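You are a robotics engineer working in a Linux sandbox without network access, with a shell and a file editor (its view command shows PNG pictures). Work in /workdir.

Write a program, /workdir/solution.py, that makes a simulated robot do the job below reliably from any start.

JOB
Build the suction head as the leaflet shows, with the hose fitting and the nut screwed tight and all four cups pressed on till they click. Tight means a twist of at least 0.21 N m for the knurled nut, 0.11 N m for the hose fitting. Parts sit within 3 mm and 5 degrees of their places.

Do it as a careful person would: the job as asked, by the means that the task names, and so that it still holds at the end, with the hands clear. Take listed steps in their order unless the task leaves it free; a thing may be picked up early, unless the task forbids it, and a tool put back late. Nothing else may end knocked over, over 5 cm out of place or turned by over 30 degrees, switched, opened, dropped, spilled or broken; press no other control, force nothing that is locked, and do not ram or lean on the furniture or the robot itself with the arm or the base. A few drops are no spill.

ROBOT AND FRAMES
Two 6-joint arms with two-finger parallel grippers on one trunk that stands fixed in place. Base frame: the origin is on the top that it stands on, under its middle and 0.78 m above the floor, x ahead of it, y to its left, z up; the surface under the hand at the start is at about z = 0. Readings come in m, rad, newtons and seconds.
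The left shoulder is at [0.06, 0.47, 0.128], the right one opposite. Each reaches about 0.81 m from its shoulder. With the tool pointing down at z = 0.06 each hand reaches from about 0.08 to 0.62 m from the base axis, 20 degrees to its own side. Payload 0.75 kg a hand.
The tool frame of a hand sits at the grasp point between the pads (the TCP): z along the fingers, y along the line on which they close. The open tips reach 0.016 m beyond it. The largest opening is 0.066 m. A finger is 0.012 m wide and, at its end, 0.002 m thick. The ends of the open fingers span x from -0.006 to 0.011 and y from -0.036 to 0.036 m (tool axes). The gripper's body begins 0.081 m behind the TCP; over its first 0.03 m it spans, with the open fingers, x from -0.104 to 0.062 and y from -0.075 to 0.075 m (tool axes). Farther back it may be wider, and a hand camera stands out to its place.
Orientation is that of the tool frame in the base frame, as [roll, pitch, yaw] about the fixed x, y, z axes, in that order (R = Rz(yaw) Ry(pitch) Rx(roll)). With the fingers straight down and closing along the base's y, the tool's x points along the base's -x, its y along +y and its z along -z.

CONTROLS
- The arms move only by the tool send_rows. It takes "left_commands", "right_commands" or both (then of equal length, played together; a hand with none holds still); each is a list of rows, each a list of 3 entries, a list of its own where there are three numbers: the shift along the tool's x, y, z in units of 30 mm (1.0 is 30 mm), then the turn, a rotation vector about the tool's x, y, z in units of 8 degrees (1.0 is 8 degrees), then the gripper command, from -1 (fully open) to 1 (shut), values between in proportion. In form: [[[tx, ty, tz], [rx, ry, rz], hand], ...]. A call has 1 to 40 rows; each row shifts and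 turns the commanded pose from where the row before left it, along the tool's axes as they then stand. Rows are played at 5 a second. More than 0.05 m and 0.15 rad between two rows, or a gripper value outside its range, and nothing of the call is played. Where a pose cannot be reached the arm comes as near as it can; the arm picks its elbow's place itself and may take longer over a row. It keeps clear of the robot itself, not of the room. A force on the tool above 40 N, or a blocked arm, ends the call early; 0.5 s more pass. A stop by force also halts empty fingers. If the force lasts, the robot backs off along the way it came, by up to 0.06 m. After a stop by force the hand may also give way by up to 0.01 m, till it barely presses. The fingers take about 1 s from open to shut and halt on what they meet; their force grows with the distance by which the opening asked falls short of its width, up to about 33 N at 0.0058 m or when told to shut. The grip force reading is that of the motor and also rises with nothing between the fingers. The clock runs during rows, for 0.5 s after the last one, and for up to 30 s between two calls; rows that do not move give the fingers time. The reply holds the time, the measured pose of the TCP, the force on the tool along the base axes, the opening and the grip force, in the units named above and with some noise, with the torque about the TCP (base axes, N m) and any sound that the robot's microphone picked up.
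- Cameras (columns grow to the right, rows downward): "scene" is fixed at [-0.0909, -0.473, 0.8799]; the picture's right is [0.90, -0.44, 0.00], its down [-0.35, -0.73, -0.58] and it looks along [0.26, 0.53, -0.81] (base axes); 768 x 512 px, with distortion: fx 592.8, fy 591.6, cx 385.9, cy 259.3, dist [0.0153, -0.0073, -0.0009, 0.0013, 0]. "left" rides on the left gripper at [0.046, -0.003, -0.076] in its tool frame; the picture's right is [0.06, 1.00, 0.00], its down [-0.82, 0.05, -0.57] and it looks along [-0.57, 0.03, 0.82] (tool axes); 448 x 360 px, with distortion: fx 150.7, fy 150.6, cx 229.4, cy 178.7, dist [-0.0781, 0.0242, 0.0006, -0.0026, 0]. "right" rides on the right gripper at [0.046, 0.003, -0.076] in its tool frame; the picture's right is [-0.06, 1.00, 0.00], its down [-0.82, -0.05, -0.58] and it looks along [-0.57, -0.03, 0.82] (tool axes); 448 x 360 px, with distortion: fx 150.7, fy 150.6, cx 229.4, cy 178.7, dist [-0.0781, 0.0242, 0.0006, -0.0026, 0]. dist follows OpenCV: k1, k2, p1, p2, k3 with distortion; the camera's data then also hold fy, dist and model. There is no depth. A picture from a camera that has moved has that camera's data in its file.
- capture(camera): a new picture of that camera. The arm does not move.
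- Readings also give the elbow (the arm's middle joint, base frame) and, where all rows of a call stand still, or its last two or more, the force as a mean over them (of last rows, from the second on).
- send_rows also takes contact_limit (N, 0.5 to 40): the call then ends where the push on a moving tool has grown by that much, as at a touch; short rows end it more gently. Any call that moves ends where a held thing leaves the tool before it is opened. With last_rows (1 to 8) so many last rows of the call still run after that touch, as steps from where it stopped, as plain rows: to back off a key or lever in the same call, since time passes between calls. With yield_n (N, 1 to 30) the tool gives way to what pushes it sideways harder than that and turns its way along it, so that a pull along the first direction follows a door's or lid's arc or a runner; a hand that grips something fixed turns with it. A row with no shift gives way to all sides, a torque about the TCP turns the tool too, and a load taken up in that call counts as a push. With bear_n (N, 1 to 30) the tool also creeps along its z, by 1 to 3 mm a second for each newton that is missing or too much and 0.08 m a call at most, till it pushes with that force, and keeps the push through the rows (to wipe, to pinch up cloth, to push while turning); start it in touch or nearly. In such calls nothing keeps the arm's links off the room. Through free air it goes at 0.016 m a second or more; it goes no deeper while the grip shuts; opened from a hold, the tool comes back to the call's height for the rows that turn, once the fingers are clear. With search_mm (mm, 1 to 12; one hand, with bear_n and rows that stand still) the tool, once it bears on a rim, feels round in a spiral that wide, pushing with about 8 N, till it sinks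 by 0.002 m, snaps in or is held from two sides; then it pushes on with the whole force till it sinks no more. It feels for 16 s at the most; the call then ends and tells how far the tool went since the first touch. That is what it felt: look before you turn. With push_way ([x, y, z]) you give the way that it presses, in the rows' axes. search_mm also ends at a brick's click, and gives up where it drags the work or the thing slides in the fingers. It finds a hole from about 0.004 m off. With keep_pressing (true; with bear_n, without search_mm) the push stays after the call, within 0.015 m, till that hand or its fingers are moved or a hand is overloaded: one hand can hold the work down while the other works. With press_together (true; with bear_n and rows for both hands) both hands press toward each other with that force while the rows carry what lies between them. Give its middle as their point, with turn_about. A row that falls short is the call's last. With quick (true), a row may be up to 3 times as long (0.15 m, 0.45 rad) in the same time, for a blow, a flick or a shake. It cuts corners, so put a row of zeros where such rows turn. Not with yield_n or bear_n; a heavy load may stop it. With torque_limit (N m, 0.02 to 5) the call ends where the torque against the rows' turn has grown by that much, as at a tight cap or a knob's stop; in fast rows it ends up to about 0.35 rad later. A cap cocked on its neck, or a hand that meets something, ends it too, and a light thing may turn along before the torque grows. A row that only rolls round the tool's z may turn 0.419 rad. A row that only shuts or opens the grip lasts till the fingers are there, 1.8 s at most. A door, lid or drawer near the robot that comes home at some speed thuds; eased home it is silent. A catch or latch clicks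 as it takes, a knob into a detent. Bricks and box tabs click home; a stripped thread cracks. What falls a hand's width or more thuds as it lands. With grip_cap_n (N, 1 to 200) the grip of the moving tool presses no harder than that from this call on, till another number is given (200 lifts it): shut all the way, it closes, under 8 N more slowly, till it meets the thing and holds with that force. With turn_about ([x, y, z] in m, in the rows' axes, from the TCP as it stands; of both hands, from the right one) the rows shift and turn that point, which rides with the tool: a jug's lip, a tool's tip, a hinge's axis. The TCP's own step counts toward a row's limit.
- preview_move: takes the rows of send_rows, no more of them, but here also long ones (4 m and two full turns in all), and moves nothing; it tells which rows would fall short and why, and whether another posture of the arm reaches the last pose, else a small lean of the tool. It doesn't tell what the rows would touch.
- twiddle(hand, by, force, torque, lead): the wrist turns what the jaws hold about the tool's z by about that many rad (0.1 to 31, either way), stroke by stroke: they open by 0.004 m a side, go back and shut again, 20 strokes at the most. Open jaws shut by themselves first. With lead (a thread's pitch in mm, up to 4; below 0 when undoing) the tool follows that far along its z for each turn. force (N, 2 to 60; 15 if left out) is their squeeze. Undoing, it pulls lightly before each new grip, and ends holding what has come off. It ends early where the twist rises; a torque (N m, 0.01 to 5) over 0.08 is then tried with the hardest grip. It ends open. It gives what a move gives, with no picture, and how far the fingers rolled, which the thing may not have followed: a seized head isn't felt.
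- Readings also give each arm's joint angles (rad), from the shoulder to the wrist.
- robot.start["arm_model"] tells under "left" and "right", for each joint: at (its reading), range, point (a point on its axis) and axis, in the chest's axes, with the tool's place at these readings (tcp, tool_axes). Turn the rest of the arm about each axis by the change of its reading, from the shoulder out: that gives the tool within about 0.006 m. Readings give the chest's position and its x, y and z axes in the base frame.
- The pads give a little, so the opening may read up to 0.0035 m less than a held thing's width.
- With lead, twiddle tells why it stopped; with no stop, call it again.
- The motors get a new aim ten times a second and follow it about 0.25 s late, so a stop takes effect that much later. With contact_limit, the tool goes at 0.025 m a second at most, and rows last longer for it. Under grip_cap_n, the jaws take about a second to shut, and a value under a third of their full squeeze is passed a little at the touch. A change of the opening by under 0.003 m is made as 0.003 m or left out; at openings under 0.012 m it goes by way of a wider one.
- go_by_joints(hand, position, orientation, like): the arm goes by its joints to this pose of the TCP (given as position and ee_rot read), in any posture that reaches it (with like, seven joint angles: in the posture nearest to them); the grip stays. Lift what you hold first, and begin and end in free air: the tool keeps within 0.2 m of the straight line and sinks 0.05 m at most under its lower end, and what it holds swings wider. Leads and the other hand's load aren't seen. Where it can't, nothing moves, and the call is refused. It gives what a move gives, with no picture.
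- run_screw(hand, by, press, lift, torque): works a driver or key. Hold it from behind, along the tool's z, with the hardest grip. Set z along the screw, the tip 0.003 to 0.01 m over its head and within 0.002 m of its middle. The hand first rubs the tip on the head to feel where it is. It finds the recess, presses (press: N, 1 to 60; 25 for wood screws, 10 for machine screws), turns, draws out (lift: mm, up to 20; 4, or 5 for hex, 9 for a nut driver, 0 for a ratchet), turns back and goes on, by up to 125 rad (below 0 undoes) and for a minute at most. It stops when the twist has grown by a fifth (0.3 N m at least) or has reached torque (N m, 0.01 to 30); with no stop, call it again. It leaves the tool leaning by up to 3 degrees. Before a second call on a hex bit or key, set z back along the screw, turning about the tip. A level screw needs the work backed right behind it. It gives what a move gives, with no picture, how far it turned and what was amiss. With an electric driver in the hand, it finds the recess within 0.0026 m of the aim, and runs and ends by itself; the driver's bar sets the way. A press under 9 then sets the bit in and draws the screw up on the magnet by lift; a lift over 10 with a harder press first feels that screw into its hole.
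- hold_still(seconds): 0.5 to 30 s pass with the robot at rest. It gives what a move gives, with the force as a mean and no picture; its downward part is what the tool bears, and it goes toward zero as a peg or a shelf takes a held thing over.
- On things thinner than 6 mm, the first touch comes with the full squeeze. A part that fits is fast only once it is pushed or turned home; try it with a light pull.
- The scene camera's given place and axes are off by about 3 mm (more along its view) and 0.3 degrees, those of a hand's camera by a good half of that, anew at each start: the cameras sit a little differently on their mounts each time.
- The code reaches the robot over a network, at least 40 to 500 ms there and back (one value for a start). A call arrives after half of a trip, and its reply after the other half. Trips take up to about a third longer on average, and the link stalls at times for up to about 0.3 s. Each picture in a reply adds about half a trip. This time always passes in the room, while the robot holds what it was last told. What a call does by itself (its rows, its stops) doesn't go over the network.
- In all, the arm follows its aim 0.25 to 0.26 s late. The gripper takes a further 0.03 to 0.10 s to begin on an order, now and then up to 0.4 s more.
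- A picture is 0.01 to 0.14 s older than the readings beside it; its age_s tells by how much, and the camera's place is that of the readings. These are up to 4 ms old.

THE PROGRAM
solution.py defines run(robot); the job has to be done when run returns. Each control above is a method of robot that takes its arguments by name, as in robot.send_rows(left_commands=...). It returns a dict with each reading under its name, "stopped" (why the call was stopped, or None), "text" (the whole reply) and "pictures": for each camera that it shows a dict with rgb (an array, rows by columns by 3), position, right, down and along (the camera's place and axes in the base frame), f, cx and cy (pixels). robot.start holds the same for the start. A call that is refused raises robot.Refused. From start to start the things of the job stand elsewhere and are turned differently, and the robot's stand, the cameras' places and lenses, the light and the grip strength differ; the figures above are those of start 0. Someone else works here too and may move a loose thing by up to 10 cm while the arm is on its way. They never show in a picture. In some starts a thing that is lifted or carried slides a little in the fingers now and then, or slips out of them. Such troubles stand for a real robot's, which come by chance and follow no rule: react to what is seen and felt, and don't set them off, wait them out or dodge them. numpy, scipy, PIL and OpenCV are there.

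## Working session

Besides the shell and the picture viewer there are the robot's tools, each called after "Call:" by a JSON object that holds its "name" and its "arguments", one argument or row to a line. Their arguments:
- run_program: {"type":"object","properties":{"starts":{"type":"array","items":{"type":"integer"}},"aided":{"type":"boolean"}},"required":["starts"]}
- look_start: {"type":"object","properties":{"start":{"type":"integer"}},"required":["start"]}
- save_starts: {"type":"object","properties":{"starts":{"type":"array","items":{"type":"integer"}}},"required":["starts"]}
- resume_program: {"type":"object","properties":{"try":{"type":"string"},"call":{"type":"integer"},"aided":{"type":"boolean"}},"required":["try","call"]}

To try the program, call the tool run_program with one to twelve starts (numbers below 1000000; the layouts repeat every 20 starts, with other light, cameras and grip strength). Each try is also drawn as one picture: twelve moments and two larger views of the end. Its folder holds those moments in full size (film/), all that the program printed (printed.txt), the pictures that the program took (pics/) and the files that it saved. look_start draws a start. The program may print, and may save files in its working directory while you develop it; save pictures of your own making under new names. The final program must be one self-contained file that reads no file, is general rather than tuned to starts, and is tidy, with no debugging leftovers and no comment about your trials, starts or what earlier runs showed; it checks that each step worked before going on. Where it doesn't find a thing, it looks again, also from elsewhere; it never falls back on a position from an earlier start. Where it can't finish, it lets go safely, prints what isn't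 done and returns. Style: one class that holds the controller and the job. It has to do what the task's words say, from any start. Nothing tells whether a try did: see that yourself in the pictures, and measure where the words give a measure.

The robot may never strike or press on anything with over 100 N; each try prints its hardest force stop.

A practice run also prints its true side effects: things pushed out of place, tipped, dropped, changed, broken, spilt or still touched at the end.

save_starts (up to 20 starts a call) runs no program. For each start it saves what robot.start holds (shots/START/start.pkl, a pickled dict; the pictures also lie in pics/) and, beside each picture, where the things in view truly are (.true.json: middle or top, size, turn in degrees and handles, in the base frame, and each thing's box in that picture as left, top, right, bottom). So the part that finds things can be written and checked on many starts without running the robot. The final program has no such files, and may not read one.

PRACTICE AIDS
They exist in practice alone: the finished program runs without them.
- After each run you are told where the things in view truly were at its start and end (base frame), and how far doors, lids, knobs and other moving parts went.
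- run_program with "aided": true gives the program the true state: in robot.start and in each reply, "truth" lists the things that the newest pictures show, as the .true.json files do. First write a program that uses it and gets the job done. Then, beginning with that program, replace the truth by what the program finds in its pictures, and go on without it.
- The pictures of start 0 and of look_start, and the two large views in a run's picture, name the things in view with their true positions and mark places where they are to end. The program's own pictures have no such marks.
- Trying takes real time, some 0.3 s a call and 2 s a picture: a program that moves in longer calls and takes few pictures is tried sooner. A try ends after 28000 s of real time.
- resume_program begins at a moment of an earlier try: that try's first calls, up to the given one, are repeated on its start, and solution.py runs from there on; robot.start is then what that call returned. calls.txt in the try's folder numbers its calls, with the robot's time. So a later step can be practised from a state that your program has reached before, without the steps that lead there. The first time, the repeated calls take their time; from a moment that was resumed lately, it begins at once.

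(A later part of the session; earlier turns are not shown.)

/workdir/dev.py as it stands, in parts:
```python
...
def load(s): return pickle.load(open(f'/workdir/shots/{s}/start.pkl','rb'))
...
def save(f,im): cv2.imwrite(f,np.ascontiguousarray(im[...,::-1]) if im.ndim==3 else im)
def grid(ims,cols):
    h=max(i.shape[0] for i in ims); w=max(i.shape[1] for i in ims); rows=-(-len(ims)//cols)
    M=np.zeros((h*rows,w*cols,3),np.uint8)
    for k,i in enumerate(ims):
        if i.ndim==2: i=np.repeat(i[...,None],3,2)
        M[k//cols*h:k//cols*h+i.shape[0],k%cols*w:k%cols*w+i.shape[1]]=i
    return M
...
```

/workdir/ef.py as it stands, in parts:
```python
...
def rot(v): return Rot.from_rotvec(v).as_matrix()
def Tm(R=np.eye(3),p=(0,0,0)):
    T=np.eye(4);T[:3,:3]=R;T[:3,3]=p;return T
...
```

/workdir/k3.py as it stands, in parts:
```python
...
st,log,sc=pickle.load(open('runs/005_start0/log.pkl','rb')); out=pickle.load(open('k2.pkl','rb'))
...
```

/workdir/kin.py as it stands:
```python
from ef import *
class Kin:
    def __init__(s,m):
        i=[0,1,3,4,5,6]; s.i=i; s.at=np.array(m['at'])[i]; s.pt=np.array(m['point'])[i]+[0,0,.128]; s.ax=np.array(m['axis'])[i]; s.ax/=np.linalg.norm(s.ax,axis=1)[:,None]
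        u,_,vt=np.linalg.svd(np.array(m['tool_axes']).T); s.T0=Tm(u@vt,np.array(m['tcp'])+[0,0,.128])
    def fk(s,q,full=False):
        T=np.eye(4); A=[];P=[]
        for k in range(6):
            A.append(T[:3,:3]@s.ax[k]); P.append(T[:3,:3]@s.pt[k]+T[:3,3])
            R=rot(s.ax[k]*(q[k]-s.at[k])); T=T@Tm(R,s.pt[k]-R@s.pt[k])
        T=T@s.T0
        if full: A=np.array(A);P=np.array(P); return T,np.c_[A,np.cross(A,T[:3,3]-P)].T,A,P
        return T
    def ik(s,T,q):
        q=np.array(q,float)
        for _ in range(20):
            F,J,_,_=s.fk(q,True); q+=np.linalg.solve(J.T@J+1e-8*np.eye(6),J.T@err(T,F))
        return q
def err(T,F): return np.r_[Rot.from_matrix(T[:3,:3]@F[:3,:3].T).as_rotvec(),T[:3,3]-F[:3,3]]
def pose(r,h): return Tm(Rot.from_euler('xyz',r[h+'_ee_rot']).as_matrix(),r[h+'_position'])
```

```bash
cd /workdir
cat > solution.py <<'E'
import sys; sys.path.insert(0,'/workdir')
from kin import *
np.set_printoptions(precision=1,suppress=True,linewidth=170)
DOWN=np.diag([-1.,1,-1])
class A:
    def __init__(s,robot,h):
        s.r=robot;s.h=h;s.K=Kin(robot.start['arm_model'][h]);s.T=s.K.T0.copy();s.g=-1;s.log=[];s.q=s.K.at.copy();s.last=robot.start
    def rows(s,Ts,**k):
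        rows=[]
        for T in Ts:
            D=np.linalg.inv(s.T)@T; rows.append([list(D[:3,3]/.03),list(np.degrees(Rot.from_matrix(D[:3,:3]).as_rotvec())/8),s.g]); s.T=T
        r=s.r.send_rows(**{s.h+'_commands':rows},**k); s.note(r,Ts); return r
    def note(s,r,Ts):
        s.last=r; s.q=s.K.ik(pose(r,s.h),np.array(r[s.h+'_joint angles'])[s.K.i]); s.log.append((Ts,r,s.q))
    def go(s,T,wait=1,step=.03,**k):
        e=err(T,s.T); n=int(max(np.linalg.norm(e[3:])/step,np.linalg.norm(e[:3])/.13))+1
        return s.rows([Tm(rot(e[:3]*i/n)@s.T[:3,:3],s.T[:3,3]+e[3:]*i/n) for i in range(1,n+1)]+[T]*wait,**k)
def run(robot):
    rng=np.random.default_rng(1); a=A(robot,'right'); h='right'
    T=Tm(DOWN,[.25,-.1,.13]); a.go(T); q0=a.K.ik(T,a.q); qc=q0.copy()
    for i in range(60):
        qc=q0+rng.normal(size=6)*(0.012 if i%3 else 0.025)
        a.rows([a.K.fk(qc)]*(1 if i<30 else 3))
        if i%10==9:
            for k in range(3): a.note(robot.hold_still(seconds=1.0*2**k),[])
    n=len(a.log)
    for k in range(3):
        T=Tm(DOWN,[.25+.02*k,-.25,.13]); r=robot.go_by_joints(hand=h,position=list(T[:3,3]),orientation=[np.pi,0,np.pi]); a.T=T; a.note(r,[T])
        print('gbj',r['clock'],err(pose(r,h),T)*1000,[k for k in r if k not in robot.start])
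        r=a.rows([T]*5); print('  still',r['clock'],err(pose(r,h),T)*1000)
    pickle.dump((robot.start['arm_model'],a.log[:n]),open('log.pkl','wb'))
E
```

```text
(no output)
```

Call:
{"name": "run_program", "arguments": {
  "starts": [0,1,2,3]
}}

```text
start 0: the program ran to its end; ended at 123 s after 85 calls; force stops 0; side effects: none; picture: runs/006_start0/film.png
truly, at the start (base frame, m): manifold block middle [0.228, -0.022, 0.037], turned -90.0 degrees; fibre gasket middle [0.363, 0.148, 0.016], turned -90.0 degrees; clamp plate middle [0.364, -0.102, 0.018], turned -90.0 degrees; cup stem middle [0.155, 0.266, 0.012], turned -152.0 degrees; cup stem middle [0.29, 0.349, 0.034], turned -143.0 degrees; cup stem middle [0.164, -0.005, 0.034], turned -14.0 degrees; cup stem middle [0.294, -0.024, 0.034], turned -139.0 degrees; bellows cup middle [0.307, 0.083, 0.019], turned 64.0 degrees; bellows cup middle [0.171, -0.293, 0.019], turned 78.0 degrees; bellows cup middle [0.305, -0.191, 0.019], turned -17.0 degrees; bellows cup middle [0.207, -0.175, 0.019], turned 96.0 degrees; knurled nut middle [0.276, 0.286, 0.016], turned -76.0 degrees; hose fitting middle [0.297, -0.293, 0.017], turned -164.0 degrees; suction kit board middle [0.288, 0.023, 0.012], turned -90.0 degrees; letter a middle [0.59, -0.314, 0.072], turned -11.0 degrees; suction head leaflet middle [0.525, 0.225, 0.133], turned -90.0 degrees
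truly, at the end (base frame, m): manifold block middle [0.228, -0.022, 0.037], turned -90.0 degrees; fibre gasket middle [0.363, 0.148, 0.016], turned -90.0 degrees; clamp plate middle [0.364, -0.102, 0.018], turned -90.0 degrees; cup stem middle [0.155, 0.266, 0.012], turned -152.0 degrees; cup stem middle [0.29, 0.349, 0.034], turned -143.0 degrees; cup stem middle [0.164, -0.005, 0.034], turned -14.0 degrees; cup stem middle [0.294, -0.024, 0.034], turned -139.0 degrees; bellows cup middle [0.307, 0.083, 0.019], turned 64.0 degrees; bellows cup middle [0.171, -0.293, 0.019], turned 78.0 degrees; bellows cup middle [0.305, -0.191, 0.019], turned -17.0 degrees; bellows cup middle [0.207, -0.175, 0.019], turned 96.0 degrees; knurled nut middle [0.276, 0.286, 0.016], turned -76.0 degrees; hose fitting middle [0.297, -0.293, 0.017], turned -164.0 degrees; suction kit board middle [0.288, 0.023, 0.012], turned -90.0 degrees; suction head leaflet middle [0.525, 0.225, 0.133], turned -90.0 degrees; letter m middle [0.511, -0.038, 0.03], turned -98.0 degrees
gbj 116.8 [-20.6  12.    3.7  -0.5   0.7  -5.4] []
  still 118.4 [-20.6  12.    3.7  -1.1   0.   -5.6]
gbj 119.3 [-18.6  12.    3.7  -4.5  -3.6  -5.5] []
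  still 120.9 [-17.6  12.    3.7  -4.1  -3.3  -5.3]
gbj 121.7 [-13.6   9.    3.7  -3.8  -2.4  -4.8] []
  still 123.3 [-13.6   9.    3.7  -3.4  -2.4  -4.9]

start 1: the program ran to its end; ended at 131 s after 85 calls; force stops 0; side effects: none; picture: runs/006_start1/film.png
truly, at the start (base frame, m): manifold block middle [0.281, -0.002, 0.037], turned -116.0 degrees; fibre gasket middle [0.417, 0.107, 0.016], turned -90.0 degrees; clamp plate middle [0.417, -0.143, 0.018], turned -90.0 degrees; cup stem middle [0.297, 0.295, 0.034], turned -4.0 degrees; cup stem middle [0.351, 0.352, 0.008], turned 163.0 degrees; cup stem middle [0.332, 0.212, 0.034], turned 57.0 degrees; cup stem middle [0.247, 0.32, 0.028], turned 17.0 degrees; bellows cup middle [0.291, -0.257, 0.019], turned 177.0 degrees; bellows cup middle [0.305, -0.323, 0.019], turned 60.0 degrees; bellows cup middle [0.457, -0.31, 0.019], turned 83.0 degrees; bellows cup middle [0.235, -0.371, 0.012], turned -173.0 degrees; knurled nut middle [0.434, 0.248, 0.016], turned 62.0 degrees; hose fitting middle [0.204, -0.195, 0.014], turned -171.0 degrees; suction kit board middle [0.342, -0.018, 0.012], turned -90.0 degrees; suction head leaflet middle [0.575, 0.175, 0.133], turned -90.0 degrees; letter m middle [0.561, -0.088, 0.03], turned -98.0 degrees
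truly, at the end (base frame, m): manifold block middle [0.281, -0.002, 0.037], turned -116.0 degrees; fibre gasket middle [0.417, 0.107, 0.016], turned -90.0 degrees; clamp plate middle [0.417, -0.143, 0.018], turned -90.0 degrees; cup stem middle [0.297, 0.295, 0.034], turned -4.0 degrees; cup stem middle [0.351, 0.352, 0.008], turned 163.0 degrees; cup stem middle [0.332, 0.212, 0.034], turned 57.0 degrees; cup stem middle [0.247, 0.32, 0.028], turned 17.0 degrees; bellows cup middle [0.291, -0.257, 0.019], turned 177.0 degrees; bellows cup middle [0.305, -0.323, 0.019], turned 60.0 degrees; bellows cup middle [0.457, -0.31, 0.019], turned 83.0 degrees; bellows cup middle [0.235, -0.371, 0.012], turned -173.0 degrees; knurled nut middle [0.434, 0.248, 0.016], turned 62.0 degrees; hose fitting middle [0.204, -0.195, 0.014], turned -171.0 degrees; suction kit board middle [0.342, -0.018, 0.012], turned -90.0 degrees; suction head leaflet middle [0.575, 0.175, 0.133], turned -90.0 degrees; letter m middle [0.561, -0.088, 0.03], turned -98.0 degrees
gbj 124.1 [-17.6  14.    0.7  -0.3  -0.2  -5.6] []
  still 125.8 [-17.6  14.    0.7  -0.6  -0.5  -5.9]
gbj 126.8 [-10.6  11.    0.7  -3.1  -2.7  -4.6] []
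  still 128.4 [-10.6   9.    1.6  -2.8  -2.4  -4.2]
gbj 129.4 [-10.6  11.    0.7  -3.7  -2.   -4.9] []
  still 131.1 [-10.6  11.    0.7  -3.2  -1.7  -4.8]

start 2: the program ran to its end; ended at 123 s after 85 calls; force stops 0; side effects: none; picture: runs/006_start2/film.png
truly, at the start (base frame, m): manifold block middle [0.232, -0.013, 0.037], turned -90.0 degrees; fibre gasket middle [0.367, 0.157, 0.016], turned -90.0 degrees; clamp plate middle [0.367, -0.093, 0.018], turned -90.0 degrees; cup stem middle [0.329, 0.304, 0.034], turned 152.0 degrees; cup stem middle [0.262, 0.411, 0.008], turned 172.0 degrees; cup stem middle [0.173, 0.234, 0.034], turned 17.0 degrees; cup stem middle [0.122, -0.158, 0.008], turned 95.0 degrees; bellows cup middle [0.294, -0.16, 0.019], turned 156.0 degrees; bellows cup middle [0.307, -0.037, 0.019], turned 58.0 degrees; bellows cup middle [0.272, -0.229, 0.019], turned 38.0 degrees; bellows cup middle [0.446, -0.228, 0.012], turned -151.0 degrees; knurled nut middle [0.152, 0.129, 0.013], turned -52.0 degrees; hose fitting middle [0.184, -0.266, 0.017], turned -37.0 degrees; suction kit board middle [0.292, 0.032, 0.012], turned -90.0 degrees; letter m middle [0.511, -0.038, 0.03], turned -98.0 degrees; letter a middle [0.59, -0.314, 0.072], turned -11.0 degrees
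truly, at the end (base frame, m): manifold block middle [0.232, -0.013, 0.037], turned -90.0 degrees; fibre gasket middle [0.367, 0.157, 0.016], turned -90.0 degrees; clamp plate middle [0.367, -0.093, 0.018], turned -90.0 degrees; cup stem middle [0.329, 0.304, 0.034], turned 152.0 degrees; cup stem middle [0.262, 0.411, 0.008], turned 172.0 degrees; cup stem middle [0.173, 0.234, 0.034], turned 17.0 degrees; cup stem middle [0.122, -0.158, 0.008], turned 95.0 degrees; bellows cup middle [0.294, -0.16, 0.019], turned 156.0 degrees; bellows cup middle [0.307, -0.037, 0.019], turned 58.0 degrees; bellows cup middle [0.272, -0.229, 0.019], turned 38.0 degrees; bellows cup middle [0.446, -0.228, 0.012], turned -151.0 degrees; knurled nut middle [0.152, 0.129, 0.013], turned -52.0 degrees; hose fitting middle [0.184, -0.266, 0.017], turned -37.0 degrees; suction kit board middle [0.292, 0.032, 0.012], turned -90.0 degrees; letter m middle [0.511, -0.038, 0.03], turned -98.0 degrees; suction head leaflet middle [0.525, 0.225, 0.133], turned -90.0 degrees
gbj 116.5 [-15.6  10.    3.7  -0.4   0.2  -5.2] []
  still 118.1 [-15.6  12.    3.7  -0.7  -0.2  -5.6]
gbj 118.9 [-10.6   9.    5.6  -3.9  -2.5  -4.3] []
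  still 120.5 [-10.6   7.    5.6  -3.6  -2.2  -4.1]
gbj 121.4 [-8.6  9.   3.6 -3.3 -3.  -4.9] []
  still 123.0 [-8.6  9.   3.6 -3.  -2.7 -4.8]

start 3: the program ran to its end; ended at 130 s after 85 calls; force stops 0; side effects: none; picture: runs/006_start3/film.png
truly, at the start (base frame, m): manifold block middle [0.232, -0.013, 0.037], turned -90.0 degrees; fibre gasket middle [0.367, 0.157, 0.016], turned -90.0 degrees; clamp plate middle [0.367, -0.093, 0.018], turned -90.0 degrees; cup stem middle [0.305, 0.164, 0.034], turned -84.0 degrees; cup stem middle [0.153, 0.15, 0.028], turned 13.0 degrees; cup stem middle [0.299, 0.354, 0.034], turned 119.0 degrees; cup stem middle [0.249, 0.349, 0.034], turned -97.0 degrees; bellows cup middle [0.185, -0.294, 0.019], turned 39.0 degrees; bellows cup middle [0.383, -0.295, 0.019], turned 39.0 degrees; bellows cup middle [0.286, -0.181, 0.019], turned -112.0 degrees; bellows cup middle [0.3, -0.105, 0.019], turned -33.0 degrees; knurled nut middle [0.169, 0.096, 0.016], turned 79.0 degrees; hose fitting middle [0.358, -0.227, 0.017], turned 145.0 degrees; suction kit board middle [0.292, 0.032, 0.012], turned -90.0 degrees; suction head leaflet middle [0.525, 0.225, 0.133], turned -90.0 degrees; letter m middle [0.511, -0.038, 0.03], turned -98.0 degrees
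truly, at the end (base frame, m): manifold block middle [0.232, -0.013, 0.037], turned -90.0 degrees; fibre gasket middle [0.367, 0.157, 0.016], turned -90.0 degrees; clamp plate middle [0.367, -0.093, 0.018], turned -90.0 degrees; cup stem middle [0.305, 0.164, 0.034], turned -84.0 degrees; cup stem middle [0.153, 0.15, 0.028], turned 13.0 degrees; cup stem middle [0.299, 0.354, 0.034], turned 119.0 degrees; cup stem middle [0.249, 0.349, 0.034], turned -97.0 degrees; bellows cup middle [0.185, -0.294, 0.019], turned 39.0 degrees; bellows cup middle [0.383, -0.295, 0.019], turned 39.0 degrees; bellows cup middle [0.286, -0.181, 0.019], turned -112.0 degrees; bellows cup middle [0.3, -0.105, 0.019], turned -33.0 degrees; knurled nut middle [0.169, 0.096, 0.016], turned 79.0 degrees; hose fitting middle [0.358, -0.227, 0.017], turned 145.0 degrees; suction kit board middle [0.292, 0.032, 0.012], turned -90.0 degrees; suction head leaflet middle [0.525, 0.225, 0.133], turned -90.0 degrees; letter r middle [0.591, -0.254, 0.072], turned -101.0 degrees
gbj 123.1 [-20.6  12.    3.7  -0.2   0.8  -5.3] []
  still 124.8 [-20.6  12.    3.7  -0.6   0.4  -5.6]
gbj 125.8 [-15.6  10.    1.7  -3.9  -3.   -4.6] []
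  still 127.5 [-12.6  10.    1.7  -3.5  -2.7  -4.4]
gbj 128.4 [-12.6  12.   -0.5  -3.6  -3.1  -5.2] []
  still 130.1 [-12.6  12.   -0.5  -3.2  -2.7  -5.1]
```

```bash
cd /workdir; ls -lt --time-style=full-iso runs/*/log.pkl | head -4
```

```text
-rw-r--r-- 1 agent agent   167858 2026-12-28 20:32:58.482475141 +0000 runs/006_start3/log.pkl
-rw-r--r-- 1 agent agent   168149 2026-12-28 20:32:54.761732266 +0000 runs/006_start1/log.pkl
-rw-r--r-- 1 agent agent   168990 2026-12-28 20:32:51.413825950 +0000 runs/006_start2/log.pkl
-rw-r--r-- 1 agent agent   168826 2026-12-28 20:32:49.403439217 +0000 runs/006_start0/log.pkl
```

```bash
cd /workdir; cat > f1.py <<'E'
from kin import *
np.set_printoptions(precision=1,suppress=True,linewidth=190)
for s in range(4):
    m,log=pickle.load(open(f'runs/006_start{s}/log.pkl','rb')); K=Kin(m['right']); D=[];qp=None
    for Ts,r,q in log:
        if Ts: qc=K.ik(Ts[-1],q)
        if qp is not None: D.append((len(Ts),qc-qp,q-qp,qc-q,np.array(r['right_joint angles'])[K.i]-q))
        qp=q
    if s==0:
        for d in D[:14]+D[-14:]: print(d[0],d[1]*1e3,d[2]*1e3,d[3]*1e3)
        print(np.std([d[4] for d in D],0)*1e3)
    for n in (1,3):
      o=[]
      for j in range(6):
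        a=np.array([(d[1][j],d[2][j]) for d in D if d[0]==n])*1e3
        best=min((np.mean((k*(np.maximum(a[:,0]-hi,0)+np.minimum(a[:,0]-lo,0))-a[:,1])**2)**.5,lo,hi,k) for lo in np.arange(-24,5,.5) for hi in np.arange(-5,24,.5) for k in (.5,.6,.7,.8,.9,1))
        o.append('j%d[%.1f %.1f k%.1f e%.1f]'%(j,best[1],best[2],best[3],best[0]))
      print(s,n,*o)
E
python3 f1.py
```

```text
1 [  6.3  24.1   2.7 -24.9  14.3   3.3] [  5.6  21.9  -2.2 -27.   14.2   3.7] [ 0.7  2.3  4.9  2.1  0.  -0.4]
1 [-14.4 -11.3   1.   38.2 -22.2  -5. ] [ -4.1  -0.2   0.9  21.1 -18.4   4.5] [-10.3 -11.1   0.1  17.2  -3.8  -9.5]
1 [-12.7 -20.1 -10.   20.8  -3.7 -19.6] [-6.4 -0.2 -6.1  9.6  0.9 -9. ] [ -6.3 -19.9  -3.9  11.3  -4.5 -10.6]
1 [-17.  -24.3   2.1  -2.8  27.3  18.1] [-13.3  -6.5  -0.9  -6.7  24.1  19.3] [ -3.7 -17.8   2.9   3.9   3.2  -1.2]
1 [-16.7 -34.    0.6   5.7 -26.6 -23.7] [-13.6 -12.3   0.1  -4.3 -16.6 -20.3] [ -3.1 -21.7   0.6  10.  -10.   -3.4]
1 [ 54.8 -12.4  -1.8  39.6  -4.8   1.9] [53.3 -1.5 -0.6 26.5 -6.4  2.4] [  1.5 -10.9  -1.2  13.1   1.6  -0.5]
1 [-36.7 -38.7   7.5  -8.6 -36.8 -25.5] [-42.4 -17.6   1.4 -11.  -31.2 -27.9] [  5.6 -21.1   6.1   2.4  -5.7   2.4]
1 [17.6  8.8  0.7  0.8 25.4 13.4] [12.9  3.9  2.2 -7.4 17.5  9.9] [ 4.7  4.9 -1.4  8.2  8.   3.5]
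1 [12.7 26.9  3.6 -2.7 16.3  3.5] [ 8.8 23.1  0.3 -9.8 15.9  1.5] [4.  3.8 3.3 7.  0.4 2. ]
1 [ 18.8 -33.7  22.3  16.3 -39.6   0.2] [ 17.5 -11.7  15.1   3.4 -33.4   0.7] [  1.3 -22.    7.2  12.9  -6.2  -0.5]
0 [  1.3 -22.    7.2  12.9  -6.2  -0.5] [ 0.4 -4.6  5.9  4.7 -5.7  1.1] [  0.9 -17.3   1.3   8.2  -0.5  -1.6]
0 [  0.9 -17.3   1.3   8.2  -0.5  -1.6] [ 0.1 -1.2  1.4 -0.  -0.2  0.1] [  0.8 -16.1  -0.1   8.2  -0.3  -1.7]
0 [  0.8 -16.1  -0.1   8.2  -0.3  -1.7] [ 0.1 -0.5  0.4 -0.9 -0.4  0.4] [  0.7 -15.6  -0.6   9.1   0.   -2.1]
1 [-20.7  14.5 -35.2  -3.7  33.6   0.1] [-17.5   7.2 -19.9  -9.5  26.1  -1. ] [ -3.2   7.3 -15.3   5.9   7.5   1.2]
0 [-1.3 -2.5  4.5  8.4  3.7 -7.4] [ 0.8  0.3  1.4 -1.   0.2 -1.2] [-2.1 -2.7  3.2  9.3  3.5 -6.2]
3 [-10.8  -7.8   6.8  -7.1 -16.3  -5.9] [ -2.8   0.5  -0.6 -15.2  -1.8   1. ] [ -8.   -8.3   7.4   8.1 -14.5  -7. ]
3 [ 35.   -6.4  21.3  40.3 -23.6  32.4] [ 41.2  -0.7  13.7  23.8 -20.9  42.4] [-6.2 -5.6  7.6 16.5 -2.8 -9.9]
3 [-49.8 -15.3  -4.9  -8.7 -12.1 -46.3] [-47.1  -0.    0.4 -15.8 -12.2 -39.9] [ -2.7 -15.3  -5.3   7.1   0.2  -6.4]
3 [-15.1  11.1  -1.9   0.8   6.1 -10.5] [-8.3  6.2 -2.6 -8.9  2.4 -0.8] [-6.9  4.9  0.7  9.7  3.7 -9.7]
3 [  7.6 -37.9 -21.3  12.7   1.6  18.3] [  5.9 -13.1 -17.3   0.8   1.8  14.1] [  1.7 -24.8  -4.   11.9  -0.2   4.3]
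3 [ 20.9   1.5  24.7   0.6  20.4 -19.6] [ 19.   -0.1  23.3  -8.3  15.1 -14.5] [ 1.9  1.6  1.4  8.8  5.3 -5.1]
3 [ -5.9  20.6 -31.6  28.  -15.5   2.4] [ -2.7  14.2 -18.5  17.8 -14.    4.5] [ -3.2   6.4 -13.1  10.2  -1.5  -2.1]
3 [-41.8 -25.2  19.3  22.4  13.5 -29. ] [-36.8  -8.1  12.7   8.2  10.9 -19.7] [ -5.1 -17.1   6.6  14.3   2.7  -9.4]
3 [ 21.1   5.9   1.5 -21.3  10.9  15.4] [ 21.3   1.1   0.8 -31.    6.4  20.5] [-0.2  4.8  0.7  9.7  4.5 -5.1]
3 [ 16.9  -9.8  10.7  17.2   1.2 -15.9] [ 17.5  -0.6   2.5   8.1   1.9 -12.9] [-0.5 -9.2  8.1  9.1 -0.7 -3. ]
0 [-0.5 -9.2  8.1  9.1 -0.7 -3. ] [ 0.3  0.3  0.3 -0.9  1.2  0.6] [-0.9 -9.5  7.9 10.  -1.9 -3.6]
0 [-0.9 -9.5  7.9 10.  -1.9 -3.6] [ 0.1 -0.5  0.4  0.   0.1  0.1] [-1.  -9.   7.5 10.  -2.  -3.7]
0 [-1.  -9.   7.5 10.  -2.  -3.7] [ 0.   0.2  0.5 -0.   1.6  0. ] [-1.  -9.2  7.  10.1 -3.6 -3.7]
[0.8 0.8 1.  0.8 1.1 0.9]
0 1 j0[-3.5 1.0 k1.0 e2.6] j1[-21.5 5.0 k1.0 e1.4] j2[-8.0 5.0 k0.8 e2.1] j3[4.5 13.0 k1.0 e3.0] j4[-2.5 2.0 k0.9 e2.6] j5[-6.0 -0.5 k1.0 e3.2]
0 3 j0[-4.5 0.0 k1.0 e2.6] j1[-16.5 2.5 k0.8 e1.4] j2[-9.0 7.5 k1.0 e3.2] j3[4.5 12.5 k1.0 e3.8] j4[-2.0 1.0 k0.9 e3.7] j5[-6.5 -2.5 k1.0 e3.0]
1 1 j0[-2.0 2.0 k1.0 e1.9] j1[-15.5 7.0 k0.9 e1.9] j2[-3.0 2.0 k0.8 e2.1] j3[3.0 5.0 k0.9 e1.8] j4[-3.0 -0.5 k0.9 e3.3] j5[-1.0 0.5 k0.9 e2.5]
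1 3 j0[-2.0 1.5 k1.0 e2.0] j1[-14.0 6.5 k0.9 e1.0] j2[-3.0 5.0 k0.9 e1.8] j3[2.0 5.0 k1.0 e2.3] j4[-3.0 -1.0 k0.9 e2.8] j5[-2.5 2.0 k1.0 e2.5]
2 1 j0[-4.0 0.0 k1.0 e2.3] j1[-18.0 3.5 k0.8 e1.3] j2[-8.0 6.0 k0.9 e1.5] j3[4.5 14.0 k1.0 e2.7] j4[-5.5 -1.0 k0.9 e3.4] j5[-5.5 -3.5 k0.9 e3.2]
2 3 j0[-5.0 -0.5 k1.0 e2.4] j1[-19.0 3.0 k0.9 e2.4] j2[-5.0 5.0 k1.0 e4.7] j3[4.5 14.0 k1.0 e3.2] j4[-3.5 -2.0 k0.9 e3.7] j5[-5.5 -5.0 k0.9 e2.9]
3 1 j0[-3.0 1.5 k1.0 e1.4] j1[-15.5 12.0 k1.0 e1.2] j2[-8.0 5.0 k0.8 e2.5] j3[1.5 4.5 k0.9 e1.3] j4[-1.5 2.0 k0.9 e3.6] j5[-4.5 2.0 k1.0 e2.2]
3 3 j0[-2.5 1.5 k1.0 e1.9] j1[-14.5 10.0 k1.0 e1.0] j2[-11.0 5.0 k1.0 e1.9] j3[0.5 6.0 k1.0 e2.1] j4[-1.0 2.5 k0.9 e2.2] j5[-2.0 -2.0 k0.9 e2.5]
```

```bash
cd /workdir; cat > f2.py <<'E'
from kin import *
np.set_printoptions(precision=1,suppress=True,linewidth=190)
for s in range(4):
    m,log=pickle.load(open(f'runs/006_start{s}/log.pkl','rb')); K=Kin(m['right']); D=[];qp=None;C=[]
    for Ts,r,q in log[1:]:
        if Ts: qc=K.ik(Ts[-1],q)
        F,J,_,_=K.fk(q,True); tau=-J.T@np.r_[r['right_ft_torque'],r['right_force']]
        D.append((qc-q,tau)); C.append(J@(qc-q))
    D=np.array(D); o=[]
    for j in range(6):
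        k,b=np.polyfit(D[:,0,j],D[:,1,j],1); o.append('[k%.0f b%.2f e%.2f sd%.2f]'%(k,b,np.std(D[:,1,j]-k*D[:,0,j]-b),np.std(D[:,1,j])))
    print(s,*o); print(np.mean(C,0)*1e3,np.std(C,0)*1e3)
    if s==0: print(np.corrcoef(D[:,0].T)); 
E
python3 f2.py
cat > solution.py <<'E'
import sys; sys.path.insert(0,'/workdir')
from kin import *
exec(open('/workdir/runs/006_start0/solution.py').read().split('def run')[0])
def run(robot):
    rng=np.random.default_rng(1); a=A(robot,'right'); h='right'
    T=Tm(DOWN,[.25,-.1,.13]); a.go(T,step=.045)
    r=robot.go_by_joints(hand=h,position=list(T[:3,3]),orientation=[np.pi,0,np.pi]); a.note(r,[T]); q0=a.K.ik(T,a.q)
    for j in range(6):
        for k in [1,2,3,4,5,6,5,4,3,2,1,0,-1,-2,-3,-2,-1,0]:
            qc=q0.copy(); qc[j]+=k*(0.006 if j in (1,2) else 0.004)
            a.rows([a.K.fk(qc)])
    pickle.dump((robot.start['arm_model'],a.log),open('log.pkl','wb'))
E
```

```text
0 [k28 b0.06 e0.23 sd0.25] [k32 b0.05 e0.99 sd1.03] [k266 b0.23 e1.56 sd2.45] [k18 b-0.19 e0.12 sd0.13] [k30 b0.32 e1.46 sd1.46] [k1 b0.00 e0.03 sd0.03]
[10.9  5.5 -0.5 -1.1  0.5  2.9] [9.5 5.6 3.6 1.5 1.8 3.7]
[[ 1.  -0.2  0.  -0.4  0.2  0.5]
 [-0.2  1.  -0.2  0.1  0.1 -0.2]
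 [ 0.  -0.2  1.  -0.  -0.3 -0.2]
 [-0.4  0.1 -0.   1.  -0.1 -0.5]
 [ 0.2  0.1 -0.3 -0.1  1.   0.1]
 [ 0.5 -0.2 -0.2 -0.5  0.1  1. ]]
1 [k22 b0.00 e0.23 sd0.24] [k48 b-0.17 e0.84 sd0.94] [k309 b-0.03 e1.33 sd2.11] [k21 b-0.07 e0.13 sd0.14] [k96 b0.31 e1.29 sd1.34] [k2 b0.00 e0.03 sd0.03]
[ 5.5  1.3 -0.5 -0.5  0.6  1.1] [9.7 5.  3.9 1.2 1.5 3.7]
2 [k12 b0.02 e0.24 sd0.24] [k47 b-0.08 e0.82 sd0.92] [k230 b0.16 e1.45 sd2.05] [k28 b-0.30 e0.11 sd0.14] [k5 b0.19 e1.32 sd1.32] [k2 b0.01 e0.04 sd0.04]
[13.2  5.2  0.2 -0.7  1.2  2.7] [10.   5.5  3.9  1.4  1.6  3.7]
3 [k44 b0.05 e0.21 sd0.24] [k32 b-0.14 e0.93 sd0.98] [k299 b0.73 e1.23 sd2.43] [k21 b-0.05 e0.11 sd0.13] [k-35 b0.35 e1.51 sd1.52] [k2 b0.00 e0.03 sd0.03]
[ 2.8  2.1  0.9 -0.2  0.4  0.7] [9.9 4.9 4.2 1.4 1.7 3.7]
```

Call:
{"name": "run_program", "arguments": {
  "starts": [0]
}}

```text
start 0: the program ran to its end; ended at 89 s after 110 calls; force stops 0; side effects: none; picture: runs/007_start0/film.png
truly, at the start (base frame, m): manifold block middle [0.228, -0.022, 0.037], turned -90.0 degrees; fibre gasket middle [0.363, 0.148, 0.016], turned -90.0 degrees; clamp plate middle [0.364, -0.102, 0.018], turned -90.0 degrees; cup stem middle [0.155, 0.266, 0.012], turned -152.0 degrees; cup stem middle [0.29, 0.349, 0.034], turned -143.0 degrees; cup stem middle [0.164, -0.005, 0.034], turned -14.0 degrees; cup stem middle [0.294, -0.024, 0.034], turned -139.0 degrees; bellows cup middle [0.307, 0.083, 0.019], turned 64.0 degrees; bellows cup middle [0.171, -0.293, 0.019], turned 78.0 degrees; bellows cup middle [0.305, -0.191, 0.019], turned -17.0 degrees; bellows cup middle [0.207, -0.175, 0.019], turned 96.0 degrees; knurled nut middle [0.276, 0.286, 0.016], turned -76.0 degrees; hose fitting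 middle [0.297, -0.293, 0.017], turned -164.0 degrees; suction kit board middle [0.288, 0.023, 0.012], turned -90.0 degrees; letter a middle [0.59, -0.314, 0.072], turned -11.0 degrees; suction head leaflet middle [0.525, 0.225, 0.133], turned -90.0 degrees
truly, at the end (base frame, m): manifold block middle [0.228, -0.022, 0.037], turned -90.0 degrees; fibre gasket middle [0.363, 0.148, 0.016], turned -90.0 degrees; clamp plate middle [0.364, -0.102, 0.018], turned -90.0 degrees; cup stem middle [0.155, 0.266, 0.012], turned -152.0 degrees; cup stem middle [0.29, 0.349, 0.034], turned -143.0 degrees; cup stem middle [0.164, -0.005, 0.034], turned -14.0 degrees; cup stem middle [0.294, -0.024, 0.034], turned -139.0 degrees; bellows cup middle [0.307, 0.083, 0.019], turned 64.0 degrees; bellows cup middle [0.171, -0.293, 0.019], turned 78.0 degrees; bellows cup middle [0.305, -0.191, 0.019], turned -17.0 degrees; bellows cup middle [0.207, -0.175, 0.019], turned 96.0 degrees; knurled nut middle [0.276, 0.286, 0.016], turned -76.0 degrees; hose fitting middle [0.297, -0.293, 0.017], turned -164.0 degrees; suction kit board middle [0.288, 0.023, 0.012], turned -90.0 degrees; suction head leaflet middle [0.525, 0.225, 0.133], turned -90.0 degrees; letter m middle [0.511, -0.038, 0.03], turned -98.0 degrees
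```

```bash
cd /workdir; python3 - <<'E'
from kin import *
import glob
np.set_printoptions(precision=0,suppress=True,linewidth=190)
m,log=pickle.load(open(sorted(glob.glob('runs/*/log.pkl'))[-1],'rb')); K=Kin(m['right']); q0=K.ik(log[1][0][-1],log[1][2])
print((log[0][2]-q0)*1e3,(log[1][2]-q0)*1e3)
for j in range(6):
    L=log[2+18*j:20+18*j]; print('cmd',j,' '.join('%5.1f'%((K.ik(l[0][-1],l[2])-q0)[j]*1e3) for l in L))
    for k in range(6):
        if k==j or j in (0,4): print('  q',k,' '.join('%5.1f'%((l[2]-q0)[k]*1e3) for l in L))
    print('tau  ',' '.join('%5.2f'%(-K.fk(l[2],True)[1].T@np.r_[l[1]['right_ft_torque'],l[1]['right_force']])[j] for l in L))
E
```

```text
[  1. -11.  11.  -7.   8.   1.] [ 0.  3. 10. -7.  4. -1.]
cmd 0   4.0   8.0  12.0  16.0  20.0  24.0  20.0  16.0  12.0   8.0   4.0   0.0  -4.0  -8.0 -12.0  -8.0  -4.0   0.0
  q 0   5.0   9.4  13.2  16.9  18.3  22.3  22.4  22.4  18.0  13.0   9.4   5.6   1.2  -2.5  -5.6  -6.1  -4.9  -1.1
  q 1   3.4   3.1   3.9   6.1   6.3   6.2   6.5   6.5   6.3   6.8   6.6   6.0   7.2   6.2   8.0   6.9   7.2   7.2
  q 2  10.4  11.5  10.7   8.9   8.7   8.9   8.7   8.7   9.4   9.0   8.9  10.1   8.4  10.2   7.6   9.2   9.0   9.2
  q 3  -6.4  -6.4  -7.3  -7.3  -7.3  -7.2  -7.4  -7.4  -6.9  -6.4  -6.4  -6.4  -6.4  -6.5  -7.4  -6.4  -6.4  -6.4
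  q 4   2.8   2.0   1.5   3.3   3.4   3.4   3.1   3.1   1.8   0.8   1.1   0.4   1.0   0.2   2.7   0.5   0.3   0.3
  q 5   4.1   8.5   9.5  10.2   9.6  10.6   4.8   4.8   4.2   4.1   4.5   3.7   3.5   2.8   4.9   6.2   8.4   8.2
tau    0.31  0.16  0.21  0.09  0.60  0.11  0.06 -0.04 -0.47 -0.65 -0.03 -0.00 -0.09  0.08 -0.22  0.01  0.23  0.04
cmd 1   6.0  12.0  18.0  24.0  30.0  36.0  30.0  24.0  18.0  12.0   6.0   0.0  -6.0 -12.0 -18.0 -12.0  -6.0  -0.0
  q 1   7.7  16.9  19.4  23.9  35.0  40.2  40.3  39.8  39.7  39.2  32.4  30.9  24.2  13.5   4.7   4.4   4.9   7.2
tau    1.41 -0.23  0.62  1.61 -0.15  0.49 -0.54 -0.31 -0.96 -0.27 -0.97 -1.56 -1.06 -0.35  0.13 -0.42 -0.38 -0.93
cmd 2   6.0  12.0  18.0  24.0  30.0  36.0  30.0  24.0  18.0  12.0   6.0  -0.0  -6.0 -12.0 -18.0 -12.0  -6.0   0.0
  q 2   7.4   8.9  18.1  22.5  25.4  32.4  33.7  32.9  31.0  28.0  19.8  12.3   7.6  -2.4  -5.6  -6.9  -2.7   4.2
tau    1.64  2.52  1.47  2.47  1.12  1.58 -2.05 -3.07 -3.62 -2.70 -3.98 -3.63 -4.14 -3.81 -3.88 -1.40 -0.43  2.58
cmd 3   4.0   8.0  12.0  16.0  20.0  24.0  20.0  16.0  12.0   8.0   4.0   0.0  -4.0  -8.0 -12.0  -8.0  -4.0   0.0
  q 3   1.5   2.4   2.4   9.8  15.9  17.8  17.8  17.8   9.9   9.9   3.3   3.3  -3.2  -3.2  -9.3  -9.3  -9.3  -1.3
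tau   -0.12 -0.03  0.11 -0.00  0.03  0.33  0.01  0.14  0.03 -0.12 -0.20 -0.15 -0.22 -0.14 -0.06 -0.13 -0.13  0.06
cmd 4   4.0   8.0  12.0  16.0  20.0  24.0  20.0  16.0  12.0   8.0   4.0   0.0  -4.0  -8.0 -12.0  -8.0  -4.0   0.0
  q 0  -0.2  -0.2   0.8   0.7   0.0   0.5   0.5   0.1   0.8   0.8   0.7   0.7  -0.1   1.3  -0.3  -0.3  -0.3   0.3
  q 1  10.2  10.1  11.3  10.9  10.7  11.8  11.7  10.8  10.4  10.4  10.7  10.7  10.1  11.1  11.2  11.2  11.2  11.2
  q 2   7.9   7.7   6.2   6.4   6.9   5.2   5.0   6.2   6.8   6.8   5.9   5.9   6.6   5.6   5.7   5.7   6.0   6.0
  q 3  -1.0  -1.0  -1.5  -1.5  -0.2  -1.1  -1.1  -0.2  -1.0  -1.0  -1.9  -1.9  -0.0  -2.3  -0.4  -0.4  -0.4  -0.9
  q 4   3.4   3.7  11.7  11.9  17.9  20.1  20.4  18.3  11.1  11.1   6.8   6.8   3.0  -1.4  -7.4  -7.4  -7.7  -0.2
  q 5   1.6   1.6   2.6   2.5   1.4   2.1   2.1   1.5   2.5   2.5   2.7   2.7   1.5   3.5   0.4   1.4   0.4   0.1
tau   -0.70 -0.10 -0.81 -0.73 -0.67 -0.26 -1.08 -1.19  0.93 -0.97 -0.38 -0.46 -0.37 -0.55 -0.01 -0.37  0.83 -0.72
cmd 5   4.0   8.0  12.0  16.0  20.0  24.0  20.0  16.0  12.0   8.0   4.0   0.0  -4.0  -8.0 -12.0  -8.0  -4.0   0.0
  q 5   0.1   3.8  10.4  12.6  15.9  22.8  22.7  22.7  13.8  13.8   6.9   6.9   1.9  -5.2  -5.2  -6.5  -6.5  -1.2
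tau   -0.00  0.05  0.04  0.03 -0.01  0.01  0.02 -0.01 -0.01  0.02 -0.03  0.03 -0.01 -0.04 -0.02 -0.03  0.02  0.02
```

```bash
cd /workdir
cat > solution.py <<'E'
import sys; sys.path.insert(0,'/workdir')
from kin import *
exec(open('/workdir/runs/006_start0/solution.py').read().split('def run')[0])
def run(robot):
    L=A(robot,'left'); R=A(robot,'right'); pics=[]
    def cap(a,tag,cam=None):
        pics.append((tag,a.last,robot.capture(camera=cam or a.h)['pictures'][cam or a.h]))
    Y=lambda yaw,t=0: rot([0,0,np.radians(yaw)])@DOWN@rot([0,np.radians(t),0])
    # fingers against the board
    for a,y in ((L,.2),(R,-.2)):
        a.go(Tm(Y(-90*np.sign(y),-10),[.30,y,.16])); a.go(Tm(Y(-90*np.sign(y),-10),[.30,y,.085]))
        for g in (-1,-.5,0,.5,1,-1):
            a.g=g; a.rows([a.T]*3); cap(a,'f')
        a.go(Tm(Y(-90*np.sign(y),0),[.30,y*1.5,.2]))
    # side views of the parts
    for a,c,yaws in ((L,(.29,.349,.05),(-40,-10)),(L,(.276,.286,.03),(-30,-60)),(L,(.155,.266,.02),(-90,-60,-110)),(R,(.297,-.293,.02),(10,40,70,100)),(R,(.171,-.293,.02),(40,70))):
        for yaw in yaws:
            for t,back,up in ((0,-.04,.045),(40,.015,.04)):
                f=np.array([np.cos(np.radians(yaw)),np.sin(np.radians(yaw)),0]); p=np.array(c)-back*f*0+[0,0,up]+(f*.04 if t==0 else f*.0)
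                a.go(Tm(Y(yaw,t),p+[0,0,.03])); a.go(Tm(Y(yaw,t),p)); cap(a,'p'); a.go(Tm(Y(yaw,t),p+[0,0,.03]))
        a.go(Tm(a.T[:3,:3],a.T[:3,3]+[0,0,.06]))
    # one hand seen by the other
    R.go(Tm(Y(90,0),[.25,-.2,.2])); R.go(Tm(Y(90,0),[.25,-.03,.17])); L.go(Tm(Y(-90,0),[.25,.3,.2])); L.go(Tm(Y(-90,50),[.25,.13,.2]))
    for yaw in (90,0):
        R.go(Tm(Y(yaw,0),[.25,-.03,.17])); cap(R,'g','left'); cap(R,'g','scene')
    pickle.dump((robot.start,pics),open('log.pkl','wb'))
E
python3 -c "
from kin import *
D=np.diag([-1.,1,-1]); print(D@rot([0,.7,0]))"
```

```text
[[-0.76484219  0.         -0.64421769]
 [ 0.          1.          0.        ]
 [ 0.64421769  0.         -0.76484219]]
```

```bash
cd /workdir; sed -i 's/DOWN@rot(\[0,np.radians(t),0\])/DOWN@rot([0,-np.radians(t),0])/' solution.py; python3 - <<'E'
s=open('/workdir/solution.py').read()
s=s.replace("r=s.r.send","r=s.r.send")
s=s.replace("    def cap(a,tag,cam=None):\n","    def cap(a,tag,cam=None):\n        if any('reach' in k for k in a.last): print('short',len(pics))\n")
open('/workdir/solution.py','w').write(s)
E
```

```text
(no output)
```

Call:
{"name": "run_program", "arguments": {
  "starts": [0]
}}

```text
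start 0: the program ran to its end; ended at 175 s after 149 calls; force stops 0; side effects: none; picture: runs/008_start0/film.png
truly, at the start (base frame, m): manifold block middle [0.228, -0.022, 0.037], turned -90.0 degrees; fibre gasket middle [0.363, 0.148, 0.016], turned -90.0 degrees; clamp plate middle [0.364, -0.102, 0.018], turned -90.0 degrees; cup stem middle [0.155, 0.266, 0.012], turned -152.0 degrees; cup stem middle [0.29, 0.349, 0.034], turned -143.0 degrees; cup stem middle [0.164, -0.005, 0.034], turned -14.0 degrees; cup stem middle [0.294, -0.024, 0.034], turned -139.0 degrees; bellows cup middle [0.307, 0.083, 0.019], turned 64.0 degrees; bellows cup middle [0.171, -0.293, 0.019], turned 78.0 degrees; bellows cup middle [0.305, -0.191, 0.019], turned -17.0 degrees; bellows cup middle [0.207, -0.175, 0.019], turned 96.0 degrees; knurled nut middle [0.276, 0.286, 0.016], turned -76.0 degrees; hose fitting middle [0.297, -0.293, 0.017], turned -164.0 degrees; suction kit board middle [0.288, 0.023, 0.012], turned -90.0 degrees; letter a middle [0.59, -0.314, 0.072], turned -11.0 degrees; suction head leaflet middle [0.525, 0.225, 0.133], turned -90.0 degrees
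truly, at the end (base frame, m): manifold block middle [0.228, -0.022, 0.037], turned -90.0 degrees; fibre gasket middle [0.363, 0.148, 0.016], turned -90.0 degrees; clamp plate middle [0.364, -0.102, 0.018], turned -90.0 degrees; cup stem middle [0.155, 0.266, 0.012], turned -152.0 degrees; cup stem middle [0.164, -0.005, 0.034], turned -14.0 degrees; cup stem middle [0.294, -0.024, 0.034], turned -139.0 degrees; bellows cup middle [0.307, 0.083, 0.019], turned 64.0 degrees; bellows cup middle [0.171, -0.293, 0.019], turned 78.0 degrees; bellows cup middle [0.305, -0.191, 0.019], turned -17.0 degrees; bellows cup middle [0.207, -0.175, 0.019], turned 96.0 degrees; knurled nut middle [0.276, 0.286, 0.016], turned -76.0 degrees; hose fitting middle [0.297, -0.293, 0.017], turned -164.0 degrees; suction kit board middle [0.288, 0.023, 0.012], turned -90.0 degrees; letter m middle [0.511, -0.038, 0.03], turned -98.0 degrees; suction head leaflet middle [0.525, 0.225, 0.133], turned -90.0 degrees; letter r middle [0.591, -0.254, 0.072], turned -101.0 degrees
```

```bash
cd /workdir; python3 - <<'E'
from dev import *
st,pics=pickle.load(open('runs/008_start0/log.pkl','rb'))
print(len(pics),[p[0] for p in pics])
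g=lambda im:(255*(im/255)**.6).astype(np.uint8)
save('v/a.png',grid([g(pics[i][2]['rgb']) for i in (0,2,4,6,8,10)]+[g(pics[i][2]['rgb']) for i in (-4,-2)],4))
save('v/b.png',grid([p[2]['rgb'][:220,74:374] for p in pics if p[0]=='p'],6))
E
```

```text
42 ['f', 'f', 'f', 'f', 'f', 'f', 'f', 'f', 'f', 'f', 'f', 'f', 'p', 'p', 'p', 'p', 'p', 'p', 'p', 'p', 'p', 'p', 'p', 'p', 'p', 'p', 'p', 'p', 'p', 'p', 'p', 'p', 'p', 'p', 'p', 'p', 'p', 'p', 'g', 'g', 'g', 'g']
```

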